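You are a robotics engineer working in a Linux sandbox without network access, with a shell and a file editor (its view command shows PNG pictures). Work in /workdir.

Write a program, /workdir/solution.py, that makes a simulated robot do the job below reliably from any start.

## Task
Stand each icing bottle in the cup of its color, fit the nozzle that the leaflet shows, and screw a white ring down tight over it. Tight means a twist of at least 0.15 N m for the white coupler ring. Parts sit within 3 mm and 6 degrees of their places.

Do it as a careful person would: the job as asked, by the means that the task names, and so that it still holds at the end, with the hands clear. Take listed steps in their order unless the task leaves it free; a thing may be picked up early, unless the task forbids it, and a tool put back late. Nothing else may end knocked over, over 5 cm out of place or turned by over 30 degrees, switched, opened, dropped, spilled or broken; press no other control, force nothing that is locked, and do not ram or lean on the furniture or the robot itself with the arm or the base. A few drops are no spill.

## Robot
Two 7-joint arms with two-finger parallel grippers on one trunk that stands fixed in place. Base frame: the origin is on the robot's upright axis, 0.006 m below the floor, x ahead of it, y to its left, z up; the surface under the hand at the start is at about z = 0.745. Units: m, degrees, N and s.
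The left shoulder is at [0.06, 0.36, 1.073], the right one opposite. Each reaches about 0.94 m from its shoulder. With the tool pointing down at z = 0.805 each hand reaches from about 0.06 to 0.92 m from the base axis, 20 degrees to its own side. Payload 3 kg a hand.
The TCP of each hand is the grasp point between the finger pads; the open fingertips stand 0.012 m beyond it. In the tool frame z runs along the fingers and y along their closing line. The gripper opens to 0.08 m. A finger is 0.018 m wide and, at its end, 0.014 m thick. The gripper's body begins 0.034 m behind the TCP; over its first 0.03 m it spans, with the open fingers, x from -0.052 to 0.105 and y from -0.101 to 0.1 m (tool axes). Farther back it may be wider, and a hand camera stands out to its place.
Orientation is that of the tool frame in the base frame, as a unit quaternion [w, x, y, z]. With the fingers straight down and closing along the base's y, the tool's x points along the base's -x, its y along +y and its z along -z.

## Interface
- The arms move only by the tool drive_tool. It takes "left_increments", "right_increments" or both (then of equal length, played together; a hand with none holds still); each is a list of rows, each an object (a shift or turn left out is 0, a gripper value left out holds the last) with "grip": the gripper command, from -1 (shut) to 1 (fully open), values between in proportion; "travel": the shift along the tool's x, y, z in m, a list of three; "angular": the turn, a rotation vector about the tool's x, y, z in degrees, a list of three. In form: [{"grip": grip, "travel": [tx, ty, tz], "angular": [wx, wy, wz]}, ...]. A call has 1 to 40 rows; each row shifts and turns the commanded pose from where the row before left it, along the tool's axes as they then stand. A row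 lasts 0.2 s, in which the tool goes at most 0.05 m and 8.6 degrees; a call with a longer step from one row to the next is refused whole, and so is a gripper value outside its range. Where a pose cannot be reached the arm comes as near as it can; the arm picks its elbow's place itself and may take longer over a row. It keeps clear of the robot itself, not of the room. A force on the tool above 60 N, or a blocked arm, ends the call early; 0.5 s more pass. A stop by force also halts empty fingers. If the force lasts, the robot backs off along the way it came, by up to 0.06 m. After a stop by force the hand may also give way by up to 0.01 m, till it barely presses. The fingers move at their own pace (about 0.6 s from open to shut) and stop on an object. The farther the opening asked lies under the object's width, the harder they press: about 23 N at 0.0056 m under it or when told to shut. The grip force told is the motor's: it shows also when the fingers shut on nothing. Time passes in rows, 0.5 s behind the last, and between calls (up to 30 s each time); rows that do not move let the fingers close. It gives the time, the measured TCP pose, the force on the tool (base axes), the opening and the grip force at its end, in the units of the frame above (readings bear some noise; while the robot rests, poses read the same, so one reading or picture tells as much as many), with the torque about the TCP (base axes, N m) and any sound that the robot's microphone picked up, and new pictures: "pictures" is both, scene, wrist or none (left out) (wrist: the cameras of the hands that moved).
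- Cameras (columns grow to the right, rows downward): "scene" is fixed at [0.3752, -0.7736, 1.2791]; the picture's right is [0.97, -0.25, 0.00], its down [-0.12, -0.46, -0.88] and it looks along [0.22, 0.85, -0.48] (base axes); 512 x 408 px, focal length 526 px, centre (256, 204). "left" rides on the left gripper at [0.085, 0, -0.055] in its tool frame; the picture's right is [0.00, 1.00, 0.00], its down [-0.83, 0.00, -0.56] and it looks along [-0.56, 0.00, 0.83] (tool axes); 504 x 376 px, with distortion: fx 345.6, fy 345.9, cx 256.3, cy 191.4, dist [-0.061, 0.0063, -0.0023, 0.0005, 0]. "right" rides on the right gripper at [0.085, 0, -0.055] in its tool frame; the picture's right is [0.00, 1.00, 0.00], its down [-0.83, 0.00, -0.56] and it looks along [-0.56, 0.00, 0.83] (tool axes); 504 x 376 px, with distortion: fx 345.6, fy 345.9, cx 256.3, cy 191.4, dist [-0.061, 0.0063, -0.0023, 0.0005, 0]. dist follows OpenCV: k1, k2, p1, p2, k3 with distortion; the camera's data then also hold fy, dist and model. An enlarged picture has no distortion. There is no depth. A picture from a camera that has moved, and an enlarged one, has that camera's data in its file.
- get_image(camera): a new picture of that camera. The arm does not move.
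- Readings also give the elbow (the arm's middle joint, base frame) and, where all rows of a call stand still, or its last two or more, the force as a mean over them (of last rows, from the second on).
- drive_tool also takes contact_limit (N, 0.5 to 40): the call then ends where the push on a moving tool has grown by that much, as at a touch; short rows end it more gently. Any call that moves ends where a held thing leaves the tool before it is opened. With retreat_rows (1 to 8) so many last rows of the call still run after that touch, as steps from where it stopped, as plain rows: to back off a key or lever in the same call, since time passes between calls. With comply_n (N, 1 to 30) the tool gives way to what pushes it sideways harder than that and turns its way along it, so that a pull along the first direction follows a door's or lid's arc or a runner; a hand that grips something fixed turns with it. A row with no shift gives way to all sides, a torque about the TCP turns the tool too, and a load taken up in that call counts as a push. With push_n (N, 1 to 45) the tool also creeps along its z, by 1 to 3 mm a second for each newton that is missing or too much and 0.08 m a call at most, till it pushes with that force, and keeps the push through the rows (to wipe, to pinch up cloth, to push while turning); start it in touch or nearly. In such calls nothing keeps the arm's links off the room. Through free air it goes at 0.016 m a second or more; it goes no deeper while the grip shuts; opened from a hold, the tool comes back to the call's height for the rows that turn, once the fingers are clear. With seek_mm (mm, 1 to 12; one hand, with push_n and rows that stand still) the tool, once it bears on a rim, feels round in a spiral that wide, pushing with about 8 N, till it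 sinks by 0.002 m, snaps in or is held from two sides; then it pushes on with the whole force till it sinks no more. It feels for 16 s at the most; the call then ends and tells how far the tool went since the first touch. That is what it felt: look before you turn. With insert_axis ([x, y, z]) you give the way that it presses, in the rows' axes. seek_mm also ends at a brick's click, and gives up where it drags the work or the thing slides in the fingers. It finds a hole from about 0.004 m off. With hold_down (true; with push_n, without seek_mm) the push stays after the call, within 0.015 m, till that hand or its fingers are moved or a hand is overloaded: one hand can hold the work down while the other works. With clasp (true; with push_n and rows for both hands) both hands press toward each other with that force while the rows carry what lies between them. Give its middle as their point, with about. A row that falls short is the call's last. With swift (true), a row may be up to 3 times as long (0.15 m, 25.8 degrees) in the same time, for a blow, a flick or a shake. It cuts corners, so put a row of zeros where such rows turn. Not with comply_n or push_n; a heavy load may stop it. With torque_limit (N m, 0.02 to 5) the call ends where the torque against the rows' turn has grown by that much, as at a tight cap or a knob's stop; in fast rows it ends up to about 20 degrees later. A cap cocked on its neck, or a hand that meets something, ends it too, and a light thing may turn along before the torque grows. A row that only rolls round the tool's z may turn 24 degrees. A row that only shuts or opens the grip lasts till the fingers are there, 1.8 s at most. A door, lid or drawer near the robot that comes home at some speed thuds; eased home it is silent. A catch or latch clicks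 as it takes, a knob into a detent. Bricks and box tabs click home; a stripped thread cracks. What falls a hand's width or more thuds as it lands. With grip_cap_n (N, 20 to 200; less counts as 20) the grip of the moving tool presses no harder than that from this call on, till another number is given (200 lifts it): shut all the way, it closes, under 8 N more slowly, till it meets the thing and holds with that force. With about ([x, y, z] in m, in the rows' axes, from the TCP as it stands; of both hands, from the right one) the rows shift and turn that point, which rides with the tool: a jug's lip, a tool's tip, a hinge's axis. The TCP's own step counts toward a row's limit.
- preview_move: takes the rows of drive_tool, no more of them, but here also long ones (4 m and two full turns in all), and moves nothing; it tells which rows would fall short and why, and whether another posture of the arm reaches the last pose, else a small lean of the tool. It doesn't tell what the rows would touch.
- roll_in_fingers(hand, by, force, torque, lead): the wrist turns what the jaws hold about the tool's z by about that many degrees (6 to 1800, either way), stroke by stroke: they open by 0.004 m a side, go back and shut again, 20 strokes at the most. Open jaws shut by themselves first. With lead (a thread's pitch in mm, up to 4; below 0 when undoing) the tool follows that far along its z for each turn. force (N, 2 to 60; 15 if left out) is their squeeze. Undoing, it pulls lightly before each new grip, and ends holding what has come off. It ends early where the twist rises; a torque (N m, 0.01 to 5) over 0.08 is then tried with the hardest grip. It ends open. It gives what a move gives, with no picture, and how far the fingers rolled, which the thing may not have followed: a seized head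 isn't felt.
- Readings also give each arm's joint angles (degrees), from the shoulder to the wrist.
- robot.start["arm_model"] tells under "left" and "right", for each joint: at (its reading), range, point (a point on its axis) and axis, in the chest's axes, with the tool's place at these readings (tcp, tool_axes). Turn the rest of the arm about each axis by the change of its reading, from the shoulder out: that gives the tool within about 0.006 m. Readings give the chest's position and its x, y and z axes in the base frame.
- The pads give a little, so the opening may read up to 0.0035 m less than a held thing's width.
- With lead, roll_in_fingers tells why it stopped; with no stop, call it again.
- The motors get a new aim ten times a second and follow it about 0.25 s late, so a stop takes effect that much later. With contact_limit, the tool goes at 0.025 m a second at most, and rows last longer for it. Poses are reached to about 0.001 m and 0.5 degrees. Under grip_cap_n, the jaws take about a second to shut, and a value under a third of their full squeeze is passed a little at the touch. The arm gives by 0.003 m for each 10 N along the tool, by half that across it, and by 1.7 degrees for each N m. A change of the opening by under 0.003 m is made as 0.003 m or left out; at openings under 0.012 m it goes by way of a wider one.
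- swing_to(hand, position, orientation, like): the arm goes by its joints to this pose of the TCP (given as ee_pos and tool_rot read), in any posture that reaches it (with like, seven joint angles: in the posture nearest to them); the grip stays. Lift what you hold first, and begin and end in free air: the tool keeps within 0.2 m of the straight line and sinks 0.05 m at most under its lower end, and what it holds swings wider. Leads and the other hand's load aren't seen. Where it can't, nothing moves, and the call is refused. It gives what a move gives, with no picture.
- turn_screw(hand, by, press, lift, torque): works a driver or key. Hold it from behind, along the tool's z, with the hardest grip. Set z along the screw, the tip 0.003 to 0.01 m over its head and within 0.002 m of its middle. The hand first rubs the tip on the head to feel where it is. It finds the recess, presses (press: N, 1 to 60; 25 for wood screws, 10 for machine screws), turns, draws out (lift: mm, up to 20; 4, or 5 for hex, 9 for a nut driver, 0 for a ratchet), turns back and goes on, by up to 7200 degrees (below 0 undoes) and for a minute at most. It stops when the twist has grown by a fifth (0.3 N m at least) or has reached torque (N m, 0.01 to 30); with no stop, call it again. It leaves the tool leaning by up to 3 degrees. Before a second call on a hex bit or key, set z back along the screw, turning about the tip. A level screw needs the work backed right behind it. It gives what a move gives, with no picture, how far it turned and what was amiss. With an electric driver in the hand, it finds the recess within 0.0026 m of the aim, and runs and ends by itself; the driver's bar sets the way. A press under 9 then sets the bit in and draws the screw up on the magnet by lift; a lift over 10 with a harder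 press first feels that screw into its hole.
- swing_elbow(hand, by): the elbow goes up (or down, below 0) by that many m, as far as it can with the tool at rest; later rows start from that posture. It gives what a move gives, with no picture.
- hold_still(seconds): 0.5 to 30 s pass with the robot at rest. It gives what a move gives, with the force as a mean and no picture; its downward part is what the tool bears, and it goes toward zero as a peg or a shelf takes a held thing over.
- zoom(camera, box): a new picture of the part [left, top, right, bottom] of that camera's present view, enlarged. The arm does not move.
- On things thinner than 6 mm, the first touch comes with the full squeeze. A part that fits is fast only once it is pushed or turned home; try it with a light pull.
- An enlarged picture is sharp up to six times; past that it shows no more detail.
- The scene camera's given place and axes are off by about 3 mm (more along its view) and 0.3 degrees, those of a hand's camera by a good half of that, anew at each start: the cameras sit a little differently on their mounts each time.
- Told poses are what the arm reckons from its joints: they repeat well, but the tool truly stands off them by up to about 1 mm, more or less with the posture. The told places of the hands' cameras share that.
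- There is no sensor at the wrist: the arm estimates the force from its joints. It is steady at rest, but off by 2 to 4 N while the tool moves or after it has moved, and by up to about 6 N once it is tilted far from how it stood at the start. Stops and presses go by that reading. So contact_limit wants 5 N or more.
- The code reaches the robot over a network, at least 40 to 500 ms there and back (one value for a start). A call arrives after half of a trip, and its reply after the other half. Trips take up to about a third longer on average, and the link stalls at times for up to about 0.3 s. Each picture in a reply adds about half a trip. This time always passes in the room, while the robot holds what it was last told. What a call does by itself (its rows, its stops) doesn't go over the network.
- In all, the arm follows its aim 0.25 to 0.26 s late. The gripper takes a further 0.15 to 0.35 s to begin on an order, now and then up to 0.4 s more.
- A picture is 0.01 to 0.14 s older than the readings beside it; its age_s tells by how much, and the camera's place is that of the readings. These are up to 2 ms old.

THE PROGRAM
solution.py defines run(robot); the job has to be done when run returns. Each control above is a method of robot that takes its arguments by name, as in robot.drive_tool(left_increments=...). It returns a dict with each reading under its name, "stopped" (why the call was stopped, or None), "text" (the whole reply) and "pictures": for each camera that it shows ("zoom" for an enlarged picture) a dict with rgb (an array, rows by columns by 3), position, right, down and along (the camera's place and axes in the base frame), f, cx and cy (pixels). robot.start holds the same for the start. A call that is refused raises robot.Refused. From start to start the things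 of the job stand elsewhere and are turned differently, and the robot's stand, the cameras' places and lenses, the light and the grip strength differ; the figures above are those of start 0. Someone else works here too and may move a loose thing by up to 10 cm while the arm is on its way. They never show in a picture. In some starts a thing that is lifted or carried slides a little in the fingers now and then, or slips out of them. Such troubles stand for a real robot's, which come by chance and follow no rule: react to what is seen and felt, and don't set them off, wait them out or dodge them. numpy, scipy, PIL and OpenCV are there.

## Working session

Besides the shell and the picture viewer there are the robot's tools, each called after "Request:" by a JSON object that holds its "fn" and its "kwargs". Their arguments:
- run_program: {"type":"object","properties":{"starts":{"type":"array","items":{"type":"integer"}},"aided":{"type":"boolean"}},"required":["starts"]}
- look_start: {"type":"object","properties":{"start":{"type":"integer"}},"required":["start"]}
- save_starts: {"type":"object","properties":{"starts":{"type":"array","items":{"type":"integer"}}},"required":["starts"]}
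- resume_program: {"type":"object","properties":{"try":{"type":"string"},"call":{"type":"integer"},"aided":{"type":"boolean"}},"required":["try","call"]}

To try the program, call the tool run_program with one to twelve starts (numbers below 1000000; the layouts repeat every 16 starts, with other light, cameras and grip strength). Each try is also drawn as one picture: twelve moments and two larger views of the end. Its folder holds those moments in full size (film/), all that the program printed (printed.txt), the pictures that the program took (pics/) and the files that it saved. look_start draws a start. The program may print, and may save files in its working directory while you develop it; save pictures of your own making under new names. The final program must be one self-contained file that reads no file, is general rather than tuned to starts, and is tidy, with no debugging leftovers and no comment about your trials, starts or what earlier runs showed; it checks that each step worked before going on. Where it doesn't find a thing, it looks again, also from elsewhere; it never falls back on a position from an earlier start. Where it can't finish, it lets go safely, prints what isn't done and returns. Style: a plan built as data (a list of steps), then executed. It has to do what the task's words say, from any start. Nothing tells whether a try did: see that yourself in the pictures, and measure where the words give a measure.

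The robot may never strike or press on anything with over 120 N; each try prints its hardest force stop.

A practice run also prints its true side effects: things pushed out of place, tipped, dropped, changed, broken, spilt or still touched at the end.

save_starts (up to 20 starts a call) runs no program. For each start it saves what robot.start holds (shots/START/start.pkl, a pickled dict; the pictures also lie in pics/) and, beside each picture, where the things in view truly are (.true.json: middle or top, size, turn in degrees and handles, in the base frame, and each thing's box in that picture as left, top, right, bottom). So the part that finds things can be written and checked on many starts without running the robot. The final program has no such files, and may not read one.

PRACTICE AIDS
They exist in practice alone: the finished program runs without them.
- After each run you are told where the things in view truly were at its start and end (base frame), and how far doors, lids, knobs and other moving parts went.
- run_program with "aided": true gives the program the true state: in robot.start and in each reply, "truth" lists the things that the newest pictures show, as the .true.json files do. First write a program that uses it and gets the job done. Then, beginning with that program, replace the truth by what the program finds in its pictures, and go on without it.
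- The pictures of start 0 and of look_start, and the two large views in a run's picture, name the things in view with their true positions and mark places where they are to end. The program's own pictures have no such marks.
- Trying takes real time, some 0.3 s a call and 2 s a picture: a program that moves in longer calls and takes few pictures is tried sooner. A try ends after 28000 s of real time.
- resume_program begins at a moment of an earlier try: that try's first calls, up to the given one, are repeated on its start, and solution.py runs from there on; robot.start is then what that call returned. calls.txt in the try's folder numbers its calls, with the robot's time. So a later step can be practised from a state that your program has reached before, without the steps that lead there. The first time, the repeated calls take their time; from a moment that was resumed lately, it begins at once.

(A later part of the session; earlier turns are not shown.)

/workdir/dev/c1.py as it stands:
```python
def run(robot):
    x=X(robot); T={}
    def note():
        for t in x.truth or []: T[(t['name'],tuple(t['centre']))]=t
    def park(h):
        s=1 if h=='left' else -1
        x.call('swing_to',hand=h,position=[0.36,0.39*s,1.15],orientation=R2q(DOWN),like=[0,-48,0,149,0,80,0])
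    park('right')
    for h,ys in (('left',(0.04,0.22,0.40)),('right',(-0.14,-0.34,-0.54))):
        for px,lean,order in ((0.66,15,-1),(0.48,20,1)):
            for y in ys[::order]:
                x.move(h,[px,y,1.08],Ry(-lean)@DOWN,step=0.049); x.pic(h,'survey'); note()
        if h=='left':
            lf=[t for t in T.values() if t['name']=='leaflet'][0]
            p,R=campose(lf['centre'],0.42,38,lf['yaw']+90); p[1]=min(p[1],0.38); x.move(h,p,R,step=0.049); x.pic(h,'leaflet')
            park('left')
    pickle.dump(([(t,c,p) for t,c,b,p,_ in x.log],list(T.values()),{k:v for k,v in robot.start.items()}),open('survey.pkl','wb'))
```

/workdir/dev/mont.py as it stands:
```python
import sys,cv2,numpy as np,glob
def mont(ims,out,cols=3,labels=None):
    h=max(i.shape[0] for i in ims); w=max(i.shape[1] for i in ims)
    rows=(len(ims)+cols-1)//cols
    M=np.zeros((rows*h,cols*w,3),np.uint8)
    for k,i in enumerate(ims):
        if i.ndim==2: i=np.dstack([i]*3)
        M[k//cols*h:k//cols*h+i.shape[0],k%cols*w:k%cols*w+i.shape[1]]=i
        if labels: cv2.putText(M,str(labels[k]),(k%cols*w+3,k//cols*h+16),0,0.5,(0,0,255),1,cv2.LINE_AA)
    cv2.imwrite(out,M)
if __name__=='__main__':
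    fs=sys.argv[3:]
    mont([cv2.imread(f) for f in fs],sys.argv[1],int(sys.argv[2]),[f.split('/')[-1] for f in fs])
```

```bash
cd /workdir; for d in runs/018_*; do cp $d/survey.pkl data/s${d##*start}.pkl; done; ls data; python3 dev/mont.py dev/v.png 4 $(ls runs/018_start106/pics/*.png | grep -v 000_); python3 -c "
import cv2; i=cv2.imread('dev/v.png'); cv2.imwrite('dev/v.png',cv2.resize(i,None,fx=0.75,fy=0.75,interpolation=cv2.INTER_AREA))"
```

```text
s101.pkl
s104.pkl
s106.pkl
s107.pkl
s113.pkl
s124.pkl
```

View /workdir/dev/v.png

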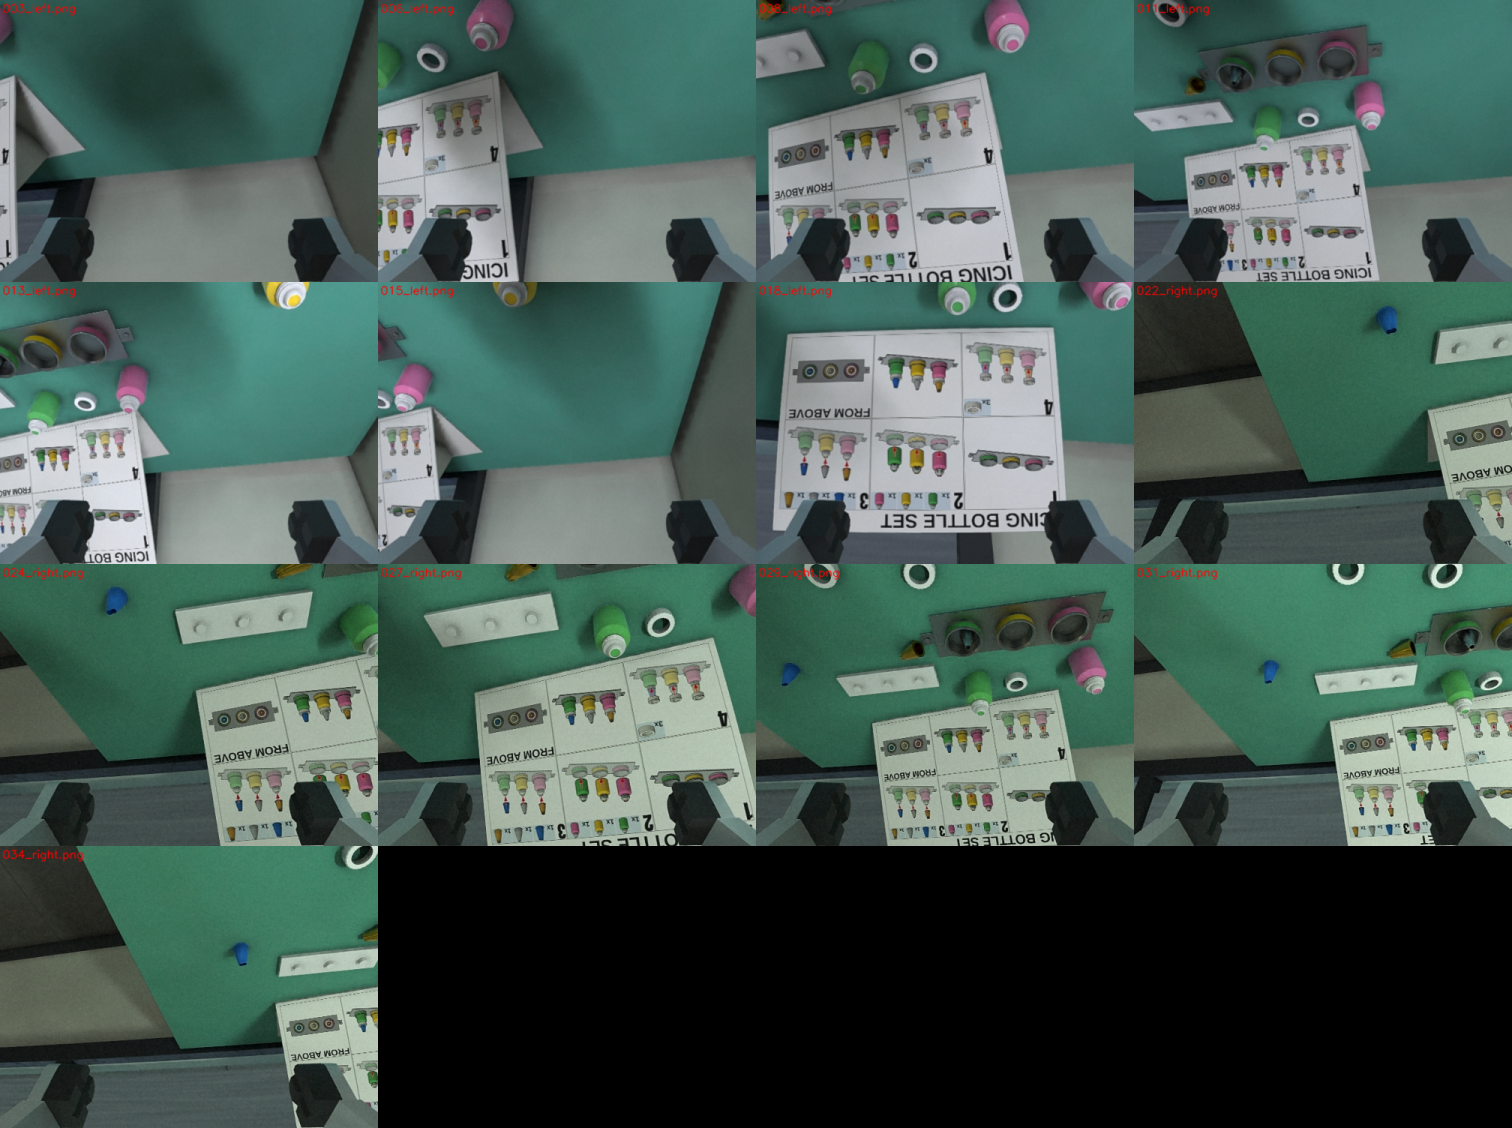

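```bash
cd /workdir; mkdir -p data/old; mv data/s*.pkl data/old/; sed -i 's/((0.66,15,-1),(0.48,20,1))/((0.62,-15,-1),(0.46,-25,1))/; s/\[px,y,1.08\]/[px,y,1.06]/' dev/c1.py; sed -i "s/lf=\[t for t in T.values() if t\['name'\]=='leaflet'\]\[0\]/lf=([t for t in list(T.values())+robot.start['truth'] if t['name']=='leaflet']+[dict(centre=[0.9,0.1,0.87],yaw=-90)])[0]/" dev/c1.py; cat dev/xlib.py dev/c1.py > solution.py
```

```text
(no output)
```

Request:
{"fn": "run_program", "kwargs": {"starts": [101,104,106,107,113,124,98,102,103,109,110,111], "aided": true}}

```text
start 101: the program ran to its end; ended at 37 s after 28 calls; force stops 0; side effects: none; picture: runs/019_start101/film.png
truly, at the start (base frame, m): pink icing bottle middle [0.413, 0.174, 0.78], turned -124.0 degrees; gold star nozzle middle [0.653, 0.061, 0.758], turned 85.0 degrees; yellow icing bottle middle [0.468, 0.429, 0.78], turned 96.0 degrees; silver round nozzle middle [0.407, -0.014, 0.758], turned -60.0 degrees; green icing bottle middle [0.565, 0.399, 0.78], turned -142.0 degrees; blue ribbon nozzle middle [0.662, -0.082, 0.768], turned 52.0 degrees; white coupler ring middle [0.51, -0.221, 0.745], turned 23.0 degrees; white coupler ring middle [0.512, -0.311, 0.745], turned 157.0 degrees; white coupler ring middle [0.616, -0.378, 0.745], turned 12.0 degrees; nozzle peg board middle [0.684, -0.109, 0.746], turned -85.0 degrees; leaflet middle [0.884, 0.089, 0.873], turned -87.0 degrees
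truly, at the end (base frame, m): pink icing bottle middle [0.413, 0.174, 0.78], turned -124.0 degrees; gold star nozzle middle [0.653, 0.061, 0.758], turned 85.0 degrees; yellow icing bottle middle [0.468, 0.429, 0.78], turned 96.0 degrees; silver round nozzle middle [0.407, -0.014, 0.758], turned -60.0 degrees; green icing bottle middle [0.565, 0.399, 0.78], turned -142.0 degrees; blue ribbon nozzle middle [0.662, -0.082, 0.768], turned 52.0 degrees; white coupler ring middle [0.51, -0.221, 0.745], turned 23.0 degrees; white coupler ring middle [0.512, -0.311, 0.745], turned 157.0 degrees; white coupler ring middle [0.616, -0.378, 0.745], turned 12.0 degrees

start 104: the program ran to its end; ended at 36 s after 28 calls; force stops 0; side effects: none; picture: runs/019_start104/film.png
truly, at the start (base frame, m): pink icing bottle middle [0.563, 0.409, 0.788], turned 150.0 degrees; gold star nozzle middle [0.811, -0.106, 0.767], turned -170.0 degrees; yellow icing bottle middle [0.425, 0.002, 0.788], turned -105.0 degrees; silver round nozzle middle [0.496, -0.174, 0.767], turned -119.0 degrees; green icing bottle middle [0.642, 0.192, 0.788], turned -5.0 degrees; blue ribbon nozzle middle [0.586, -0.015, 0.771], turned -79.0 degrees; white coupler ring middle [0.525, -0.251, 0.754], turned 11.0 degrees; white coupler ring middle [0.56, -0.152, 0.754], turned -86.0 degrees; white coupler ring middle [0.556, -0.366, 0.754], turned 108.0 degrees; nozzle peg board middle [0.649, -0.211, 0.755], turned -88.0 degrees; leaflet middle [0.865, 0.148, 0.87], turned -104.0 degrees
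truly, at the end (base frame, m): pink icing bottle middle [0.563, 0.409, 0.788], turned 150.0 degrees; gold star nozzle middle [0.811, -0.106, 0.767], turned -170.0 degrees; yellow icing bottle middle [0.425, 0.002, 0.788], turned -105.0 degrees; silver round nozzle middle [0.496, -0.174, 0.767], turned -119.0 degrees; green icing bottle middle [0.642, 0.192, 0.788], turned -5.0 degrees; blue ribbon nozzle middle [0.586, -0.015, 0.771], turned -79.0 degrees; white coupler ring middle [0.525, -0.251, 0.754], turned 11.0 degrees; white coupler ring middle [0.56, -0.152, 0.754], turned -86.0 degrees; white coupler ring middle [0.556, -0.366, 0.754], turned 108.0 degrees

start 106: the program ran to its end; ended at 40 s after 28 calls; force stops 0; side effects: none; picture: runs/019_start106/film.png
truly, at the start (base frame, m): pink icing bottle middle [0.715, 0.115, 0.782], turned -22.0 degrees; gold star nozzle middle [0.698, -0.205, 0.75], turned 42.0 degrees; yellow icing bottle middle [0.527, 0.336, 0.782], turned -174.0 degrees; silver round nozzle middle [0.655, -0.107, 0.764], turned -115.0 degrees; green icing bottle middle [0.779, -0.078, 0.782], turned 86.0 degrees; blue ribbon nozzle middle [0.746, -0.449, 0.76], turned 109.0 degrees; white coupler ring middle [0.78, 0.002, 0.747], turned -1.0 degrees; white coupler ring middle [0.554, -0.177, 0.747], turned -114.0 degrees; white coupler ring middle [0.551, -0.311, 0.747], turned -53.0 degrees; nozzle peg board middle [0.779, -0.26, 0.748], turned -81.0 degrees
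truly, at the end (base frame, m): pink icing bottle middle [0.715, 0.115, 0.782], turned -22.0 degrees; gold star nozzle middle [0.698, -0.205, 0.75], turned 42.0 degrees; yellow icing bottle middle [0.527, 0.336, 0.782], turned -174.0 degrees; silver round nozzle middle [0.655, -0.107, 0.764], turned -115.0 degrees; green icing bottle middle [0.779, -0.078, 0.782], turned 86.0 degrees; blue ribbon nozzle middle [0.746, -0.449, 0.76], turned 109.0 degrees; white coupler ring middle [0.78, 0.002, 0.747], turned -1.0 degrees; white coupler ring middle [0.554, -0.177, 0.747], turned -114.0 degrees; white coupler ring middle [0.551, -0.311, 0.747], turned -53.0 degrees

start 107: the program ran to its end; ended at 29 s after 28 calls; force stops 0; side effects: none; picture: runs/019_start107/film.png
truly, at the start (base frame, m): pink icing bottle middle [0.519, 0.208, 0.786], turned 108.0 degrees; gold star nozzle middle [0.56, -0.085, 0.764], turned -17.0 degrees; yellow icing bottle middle [0.609, 0.195, 0.786], turned 128.0 degrees; silver round nozzle middle [0.47, -0.221, 0.764], turned 79.0 degrees; green icing bottle middle [0.747, 0.039, 0.786], turned 125.0 degrees; blue ribbon nozzle middle [0.861, -0.197, 0.774], turned -37.0 degrees; white coupler ring middle [0.553, -0.265, 0.751], turned -94.0 degrees; white coupler ring middle [0.685, -0.214, 0.751], turned -134.0 degrees; white coupler ring middle [0.604, -0.425, 0.751], turned -120.0 degrees; leaflet middle [0.925, 0.092, 0.876], turned -85.0 degrees; nozzle peg board middle [0.84, -0.257, 0.752], turned -84.0 degrees
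truly, at the end (base frame, m): pink icing bottle middle [0.519, 0.208, 0.786], turned 108.0 degrees; gold star nozzle middle [0.56, -0.085, 0.764], turned -17.0 degrees; yellow icing bottle middle [0.609, 0.195, 0.786], turned 128.0 degrees; silver round nozzle middle [0.47, -0.221, 0.764], turned 79.0 degrees; green icing bottle middle [0.747, 0.039, 0.786], turned 125.0 degrees; blue ribbon nozzle middle [0.861, -0.197, 0.774], turned -37.0 degrees; white coupler ring middle [0.553, -0.265, 0.751], turned -94.0 degrees; white coupler ring middle [0.685, -0.214, 0.751], turned -134.0 degrees; white coupler ring middle [0.604, -0.425, 0.751], turned -120.0 degrees

start 113: the program ran to its end; ended at 30 s after 28 calls; force stops 0; side effects: none; picture: runs/019_start113/film.png
truly, at the start (base frame, m): pink icing bottle middle [0.619, 0.355, 0.78], turned -11.0 degrees; gold star nozzle middle [0.698, -0.332, 0.758], turned 34.0 degrees; yellow icing bottle middle [0.758, -0.088, 0.78], turned 155.0 degrees; silver round nozzle middle [0.696, -0.186, 0.746], turned -113.0 degrees; green icing bottle middle [0.549, -0.119, 0.78], turned -145.0 degrees; blue ribbon nozzle middle [0.834, -0.191, 0.758], turned 34.0 degrees; white coupler ring middle [0.653, -0.197, 0.745], turned -114.0 degrees; white coupler ring middle [0.546, -0.197, 0.745], turned 4.0 degrees; white coupler ring middle [0.632, -0.373, 0.745], turned -76.0 degrees; leaflet middle [0.894, 0.133, 0.87], turned -76.0 degrees; nozzle peg board middle [0.773, -0.248, 0.746], turned -81.0 degrees
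truly, at the end (base frame, m): pink icing bottle middle [0.619, 0.355, 0.78], turned -11.0 degrees; gold star nozzle middle [0.698, -0.332, 0.758], turned 34.0 degrees; yellow icing bottle middle [0.758, -0.088, 0.78], turned 155.0 degrees; silver round nozzle middle [0.696, -0.186, 0.746], turned -113.0 degrees; green icing bottle middle [0.549, -0.119, 0.78], turned -145.0 degrees; blue ribbon nozzle middle [0.834, -0.191, 0.758], turned 34.0 degrees; white coupler ring middle [0.653, -0.197, 0.745], turned -114.0 degrees; white coupler ring middle [0.546, -0.197, 0.745], turned 4.0 degrees; white coupler ring middle [0.632, -0.373, 0.745], turned -76.0 degrees

start 124: the program ran to its end; ended at 41 s after 28 calls; force stops 0; side effects: none; picture: runs/019_start124/film.png
truly, at the start (base frame, m): pink icing bottle middle [0.466, 0.201, 0.776], turned -61.0 degrees; gold star nozzle middle [0.469, -0.258, 0.754], turned 90.0 degrees; yellow icing bottle middle [0.675, -0.112, 0.776], turned -93.0 degrees; silver round nozzle middle [0.405, -0.139, 0.754], turned -160.0 degrees; green icing bottle middle [0.639, 0.133, 0.776], turned -40.0 degrees; blue ribbon nozzle middle [0.537, -0.34, 0.744], turned 77.0 degrees; white coupler ring middle [0.447, -0.045, 0.741], turned 52.0 degrees; white coupler ring middle [0.524, -0.578, 0.741], turned -123.0 degrees; white coupler ring middle [0.787, -0.46, 0.741], turned 48.0 degrees; nozzle peg board middle [0.606, -0.369, 0.742], turned -107.0 degrees
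truly, at the end (base frame, m): pink icing bottle middle [0.466, 0.201, 0.776], turned -61.0 degrees; gold star nozzle middle [0.469, -0.258, 0.754], turned 90.0 degrees; yellow icing bottle middle [0.675, -0.112, 0.776], turned -93.0 degrees; silver round nozzle middle [0.405, -0.139, 0.754], turned -160.0 degrees; green icing bottle middle [0.639, 0.133, 0.776], turned -40.0 degrees; blue ribbon nozzle middle [0.537, -0.34, 0.744], turned 77.0 degrees; white coupler ring middle [0.447, -0.045, 0.741], turned 52.0 degrees; white coupler ring middle [0.524, -0.578, 0.741], turned -123.0 degrees; white coupler ring middle [0.787, -0.46, 0.741], turned 48.0 degrees; nozzle peg board middle [0.606, -0.369, 0.742], turned -107.0 degrees

start 98: the program ran to its end; ended at 48 s after 28 calls; force stops 0; side effects: none; picture: runs/019_start98/film.png
truly, at the start (base frame, m): pink icing bottle middle [0.555, 0.224, 0.781], turned -40.0 degrees; gold star nozzle middle [0.474, -0.485, 0.76], turned -142.0 degrees; yellow icing bottle middle [0.678, 0.143, 0.781], turned -5.0 degrees; silver round nozzle middle [0.739, -0.339, 0.76], turned 132.0 degrees; green icing bottle middle [0.689, 0.349, 0.781], turned -2.0 degrees; blue ribbon nozzle middle [0.671, -0.115, 0.76], turned -45.0 degrees; white coupler ring middle [0.339, -0.313, 0.747], turned 93.0 degrees; white coupler ring middle [0.451, -0.244, 0.747], turned 78.0 degrees; white coupler ring middle [0.487, -0.421, 0.747], turned -22.0 degrees; nozzle peg board middle [0.642, -0.326, 0.748], turned -92.0 degrees; leaflet middle [0.865, -0.001, 0.875], turned -104.0 degrees
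truly, at the end (base frame, m): pink icing bottle middle [0.555, 0.224, 0.781], turned -40.0 degrees; gold star nozzle middle [0.474, -0.485, 0.76], turned -142.0 degrees; yellow icing bottle middle [0.678, 0.143, 0.781], turned -5.0 degrees; silver round nozzle middle [0.739, -0.339, 0.76], turned 132.0 degrees; green icing bottle middle [0.689, 0.349, 0.781], turned -2.0 degrees; blue ribbon nozzle middle [0.671, -0.115, 0.76], turned -45.0 degrees; white coupler ring middle [0.339, -0.313, 0.747], turned 93.0 degrees; white coupler ring middle [0.451, -0.244, 0.747], turned 78.0 degrees; white coupler ring middle [0.487, -0.421, 0.747], turned -22.0 degrees; nozzle peg board middle [0.642, -0.326, 0.748], turned -92.0 degrees

start 102: the program ran to its end; ended at 42 s after 28 calls; force stops 0; side effects: none; picture: runs/019_start102/film.png
truly, at the start (base frame, m): pink icing bottle middle [0.614, 0.332, 0.787], turned -142.0 degrees; gold star nozzle middle [0.663, -0.206, 0.763], turned 18.0 degrees; yellow icing bottle middle [0.711, 0.266, 0.787], turned -151.0 degrees; silver round nozzle middle [0.738, 0.151, 0.763], turned -144.0 degrees; green icing bottle middle [0.513, 0.22, 0.787], turned 118.0 degrees; blue ribbon nozzle middle [0.854, -0.08, 0.763], turned 83.0 degrees; white coupler ring middle [0.555, -0.034, 0.749], turned 122.0 degrees; white coupler ring middle [0.816, 0.036, 0.749], turned -109.0 degrees; white coupler ring middle [0.602, -0.272, 0.749], turned -119.0 degrees; nozzle peg board middle [0.809, -0.126, 0.75], turned -76.0 degrees
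truly, at the end (base frame, m): pink icing bottle middle [0.614, 0.332, 0.787], turned -142.0 degrees; gold star nozzle middle [0.663, -0.206, 0.763], turned 18.0 degrees; yellow icing bottle middle [0.711, 0.266, 0.787], turned -151.0 degrees; silver round nozzle middle [0.738, 0.151, 0.763], turned -144.0 degrees; green icing bottle middle [0.513, 0.22, 0.787], turned 118.0 degrees; blue ribbon nozzle middle [0.854, -0.08, 0.763], turned 83.0 degrees; white coupler ring middle [0.555, -0.034, 0.749], turned 122.0 degrees; white coupler ring middle [0.816, 0.036, 0.749], turned -109.0 degrees; white coupler ring middle [0.602, -0.272, 0.749], turned -119.0 degrees

start 103: the program ran to its end; ended at 40 s after 28 calls; force stops 0; side effects: none; picture: runs/019_start103/film.png
truly, at the start (base frame, m): pink icing bottle middle [0.448, 0.348, 0.781], turned -123.0 degrees; gold star nozzle middle [0.805, 0.194, 0.757], turned -135.0 degrees; yellow icing bottle middle [0.725, 0.298, 0.781], turned -6.0 degrees; silver round nozzle middle [0.77, -0.158, 0.757], turned 149.0 degrees; green icing bottle middle [0.695, 0.376, 0.781], turned -172.0 degrees; blue ribbon nozzle middle [0.707, -0.165, 0.757], turned -41.0 degrees; white coupler ring middle [0.798, 0.041, 0.743], turned -32.0 degrees; white coupler ring middle [0.586, 0.019, 0.743], turned 102.0 degrees; white coupler ring middle [0.675, -0.319, 0.743], turned -148.0 degrees; nozzle peg board middle [0.829, -0.114, 0.744], turned -75.0 degrees
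truly, at the end (base frame, m): pink icing bottle middle [0.448, 0.348, 0.781], turned -123.0 degrees; gold star nozzle middle [0.805, 0.194, 0.757], turned -135.0 degrees; silver round nozzle middle [0.77, -0.158, 0.757], turned 149.0 degrees; blue ribbon nozzle middle [0.707, -0.165, 0.757], turned -41.0 degrees; white coupler ring middle [0.798, 0.041, 0.743], turned -32.0 degrees; white coupler ring middle [0.675, -0.319, 0.743], turned -148.0 degrees

start 109: the program ran to its end; ended at 36 s after 28 calls; force stops 0; side effects: none; picture: runs/019_start109/film.png
truly, at the start (base frame, m): pink icing bottle middle [0.758, 0.171, 0.783], turned -14.0 degrees; gold star nozzle middle [0.42, -0.051, 0.761], turned -139.0 degrees; yellow icing bottle middle [0.767, 0.263, 0.783], turned 10.0 degrees; silver round nozzle middle [0.804, -0.26, 0.761], turned 26.0 degrees; green icing bottle middle [0.452, 0.237, 0.783], turned 96.0 degrees; blue ribbon nozzle middle [0.526, -0.371, 0.761], turned -165.0 degrees; white coupler ring middle [0.565, -0.269, 0.749], turned -124.0 degrees; white coupler ring middle [0.531, -0.195, 0.749], turned -83.0 degrees; white coupler ring middle [0.516, 0.015, 0.749], turned 2.0 degrees; nozzle peg board middle [0.72, -0.211, 0.75], turned -93.0 degrees
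truly, at the end (base frame, m): pink icing bottle middle [0.758, 0.171, 0.783], turned -14.0 degrees; gold star nozzle middle [0.42, -0.051, 0.761], turned -139.0 degrees; yellow icing bottle middle [0.767, 0.263, 0.783], turned 10.0 degrees; silver round nozzle middle [0.804, -0.26, 0.761], turned 26.0 degrees; green icing bottle middle [0.452, 0.237, 0.783], turned 96.0 degrees; blue ribbon nozzle middle [0.526, -0.371, 0.761], turned -165.0 degrees; white coupler ring middle [0.565, -0.269, 0.749], turned -124.0 degrees; white coupler ring middle [0.531, -0.195, 0.749], turned -83.0 degrees; white coupler ring middle [0.516, 0.015, 0.749], turned 2.0 degrees

start 110: the program ran to its end; ended at 33 s after 28 calls; force stops 0; side effects: none; picture: runs/019_start110/film.png
truly, at the start (base frame, m): pink icing bottle middle [0.718, -0.018, 0.776], turned -67.0 degrees; gold star nozzle middle [0.714, -0.232, 0.754], turned 137.0 degrees; yellow icing bottle middle [0.498, 0.122, 0.776], turned -7.0 degrees; silver round nozzle middle [0.389, -0.323, 0.754], turned 21.0 degrees; green icing bottle middle [0.704, -0.158, 0.776], turned 68.0 degrees; blue ribbon nozzle middle [0.709, -0.298, 0.754], turned -177.0 degrees; white coupler ring middle [0.454, -0.148, 0.741], turned 71.0 degrees; white coupler ring middle [0.476, -0.397, 0.741], turned 46.0 degrees; white coupler ring middle [0.582, -0.607, 0.741], turned -69.0 degrees; nozzle peg board middle [0.631, -0.392, 0.742], turned -97.0 degrees; leaflet middle [0.875, -0.262, 0.863], turned -104.0 degrees
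truly, at the end (base frame, m): pink icing bottle middle [0.718, -0.018, 0.776], turned -67.0 degrees; gold star nozzle middle [0.714, -0.232, 0.754], turned 137.0 degrees; yellow icing bottle middle [0.498, 0.122, 0.776], turned -7.0 degrees; silver round nozzle middle [0.389, -0.323, 0.754], turned 21.0 degrees; green icing bottle middle [0.704, -0.158, 0.776], turned 68.0 degrees; blue ribbon nozzle middle [0.709, -0.298, 0.754], turned -177.0 degrees; white coupler ring middle [0.454, -0.148, 0.741], turned 71.0 degrees; white coupler ring middle [0.476, -0.397, 0.741], turned 46.0 degrees; white coupler ring middle [0.582, -0.607, 0.741], turned -69.0 degrees; nozzle peg board middle [0.631, -0.392, 0.742], turned -97.0 degrees

start 111: the program ran to its end; ended at 33 s after 28 calls; force stops 0; side effects: none; picture: runs/019_start111/film.png
truly, at the start (base frame, m): pink icing bottle middle [0.671, 0.326, 0.787], turned 30.0 degrees; gold star nozzle middle [0.48, -0.162, 0.763], turned -21.0 degrees; yellow icing bottle middle [0.74, 0.031, 0.787], turned -49.0 degrees; silver round nozzle middle [0.855, -0.243, 0.763], turned 82.0 degrees; green icing bottle middle [0.482, 0.043, 0.787], turned -31.0 degrees; blue ribbon nozzle middle [0.455, -0.057, 0.763], turned -36.0 degrees; white coupler ring middle [0.87, -0.148, 0.749], turned -133.0 degrees; white coupler ring middle [0.642, -0.227, 0.749], turned -109.0 degrees; white coupler ring middle [0.524, -0.257, 0.749], turned 105.0 degrees; nozzle peg board middle [0.725, -0.127, 0.75], turned -86.0 degrees
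truly, at the end (base frame, m): gold star nozzle middle [0.48, -0.162, 0.763], turned -21.0 degrees; yellow icing bottle middle [0.74, 0.031, 0.787], turned -49.0 degrees; silver round nozzle middle [0.855, -0.243, 0.763], turned 82.0 degrees; green icing bottle middle [0.482, 0.043, 0.787], turned -31.0 degrees; blue ribbon nozzle middle [0.455, -0.057, 0.763], turned -36.0 degrees; white coupler ring middle [0.87, -0.148, 0.749], turned -133.0 degrees; white coupler ring middle [0.642, -0.227, 0.749], turned -109.0 degrees; white coupler ring middle [0.524, -0.257, 0.749], turned 105.0 degrees
```

```bash
cd /workdir; for d in runs/019_*; do cp $d/survey.pkl data/s${d##*start}.pkl; done; ls data; python3 dev/mont.py dev/v.png 4 $(ls runs/019_start106/pics/*.png | grep -v 000_ | grep -v 018_); python3 -c "
import cv2; i=cv2.imread('dev/v.png'); cv2.imwrite('dev/v.png',cv2.resize(i,None,fx=0.75,fy=0.75,interpolation=cv2.INTER_AREA))"
```

```text
old
s101.pkl
s102.pkl
s103.pkl
s104.pkl
s106.pkl
s107.pkl
s109.pkl
s110.pkl
s111.pkl
s113.pkl
s124.pkl
s98.pkl
```

View /workdir/dev/v.png

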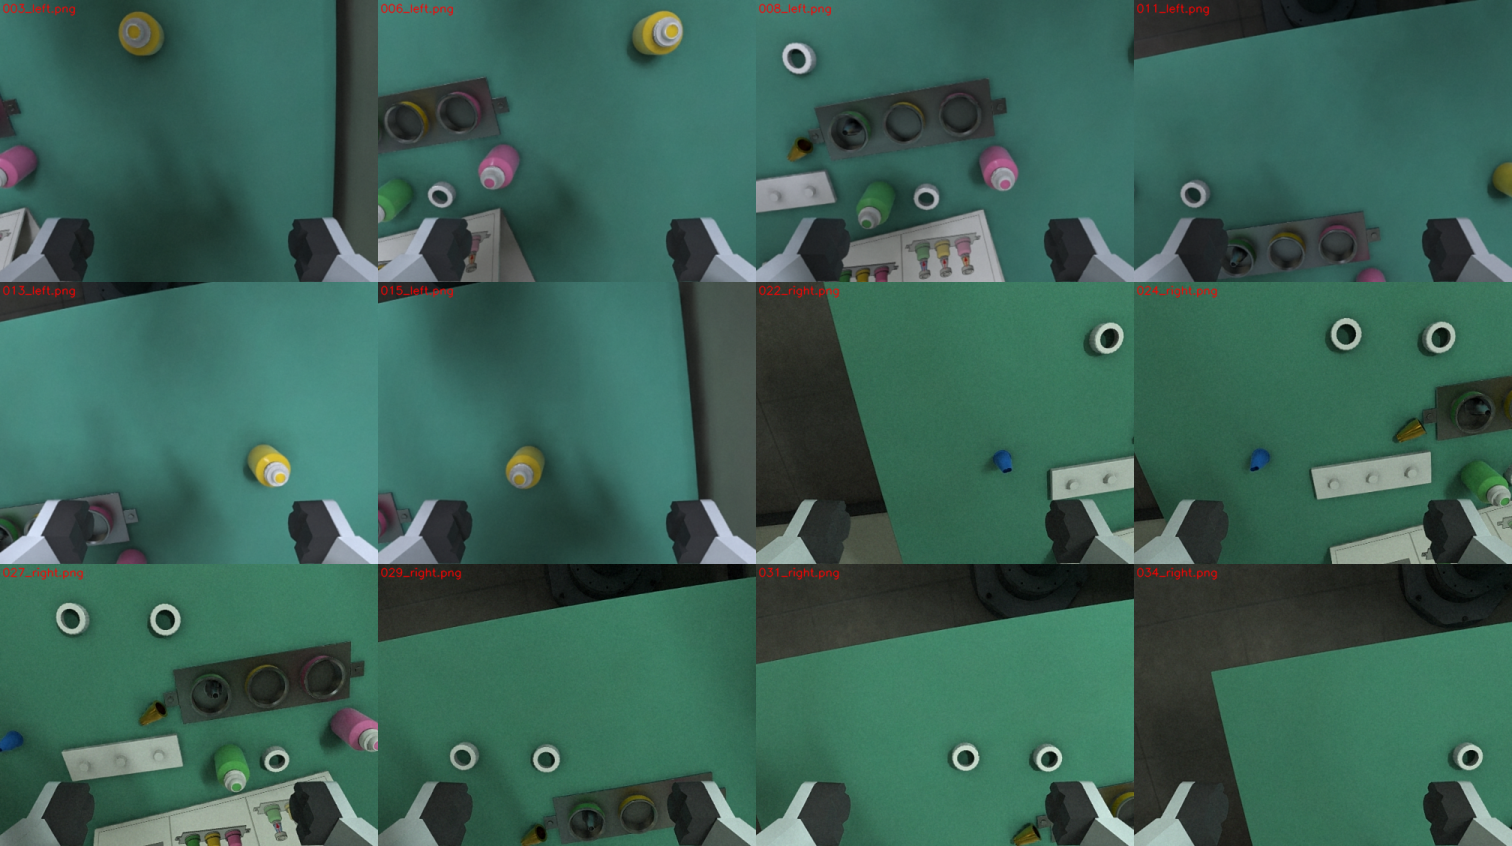

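```bash
cd /workdir; cat > dev/f1.py <<'EOF'
import pickle,numpy as np,cv2,sys
sys.path.insert(0,'dev'); from xlib import *
v,T,st=pickle.load(open('data/s106.pkl','rb'))
im=np.median([p['rgb'] for t,c,p in v if c=='right'],0).astype(np.uint8)
im=(255*(im/255.)**0.6).astype(np.uint8)
k=5
a=cv2.resize(im[270:376,0:150,::-1],None,fx=k,fy=k,interpolation=cv2.INTER_CUBIC); b=cv2.resize(im[270:376,354:504,::-1],None,fx=k,fy=k,interpolation=cv2.INTER_CUBIC)
for i,x0 in ((a,0),(b,354)):
    for x in range(0,504,10):
        if 0<=x-x0<150: cv2.line(i,(int((x-x0+.5)*k),0),(int((x-x0+.5)*k),8),(0,0,255)); cv2.putText(i,str(x),((x-x0)*k-8,20),0,0.35,(0,0,255))
    for y in range(280,376,10): cv2.line(i,(0,int((y-270+.5)*k)),(8,int((y-270+.5)*k)),(0,0,255)); cv2.putText(i,str(y),(10,(y-270)*k+5),0,0.35,(0,0,255))
cv2.imwrite('dev/v.png',np.hstack([a,b]))
EOF
python3 dev/f1.py
```

```text
(no output)
```

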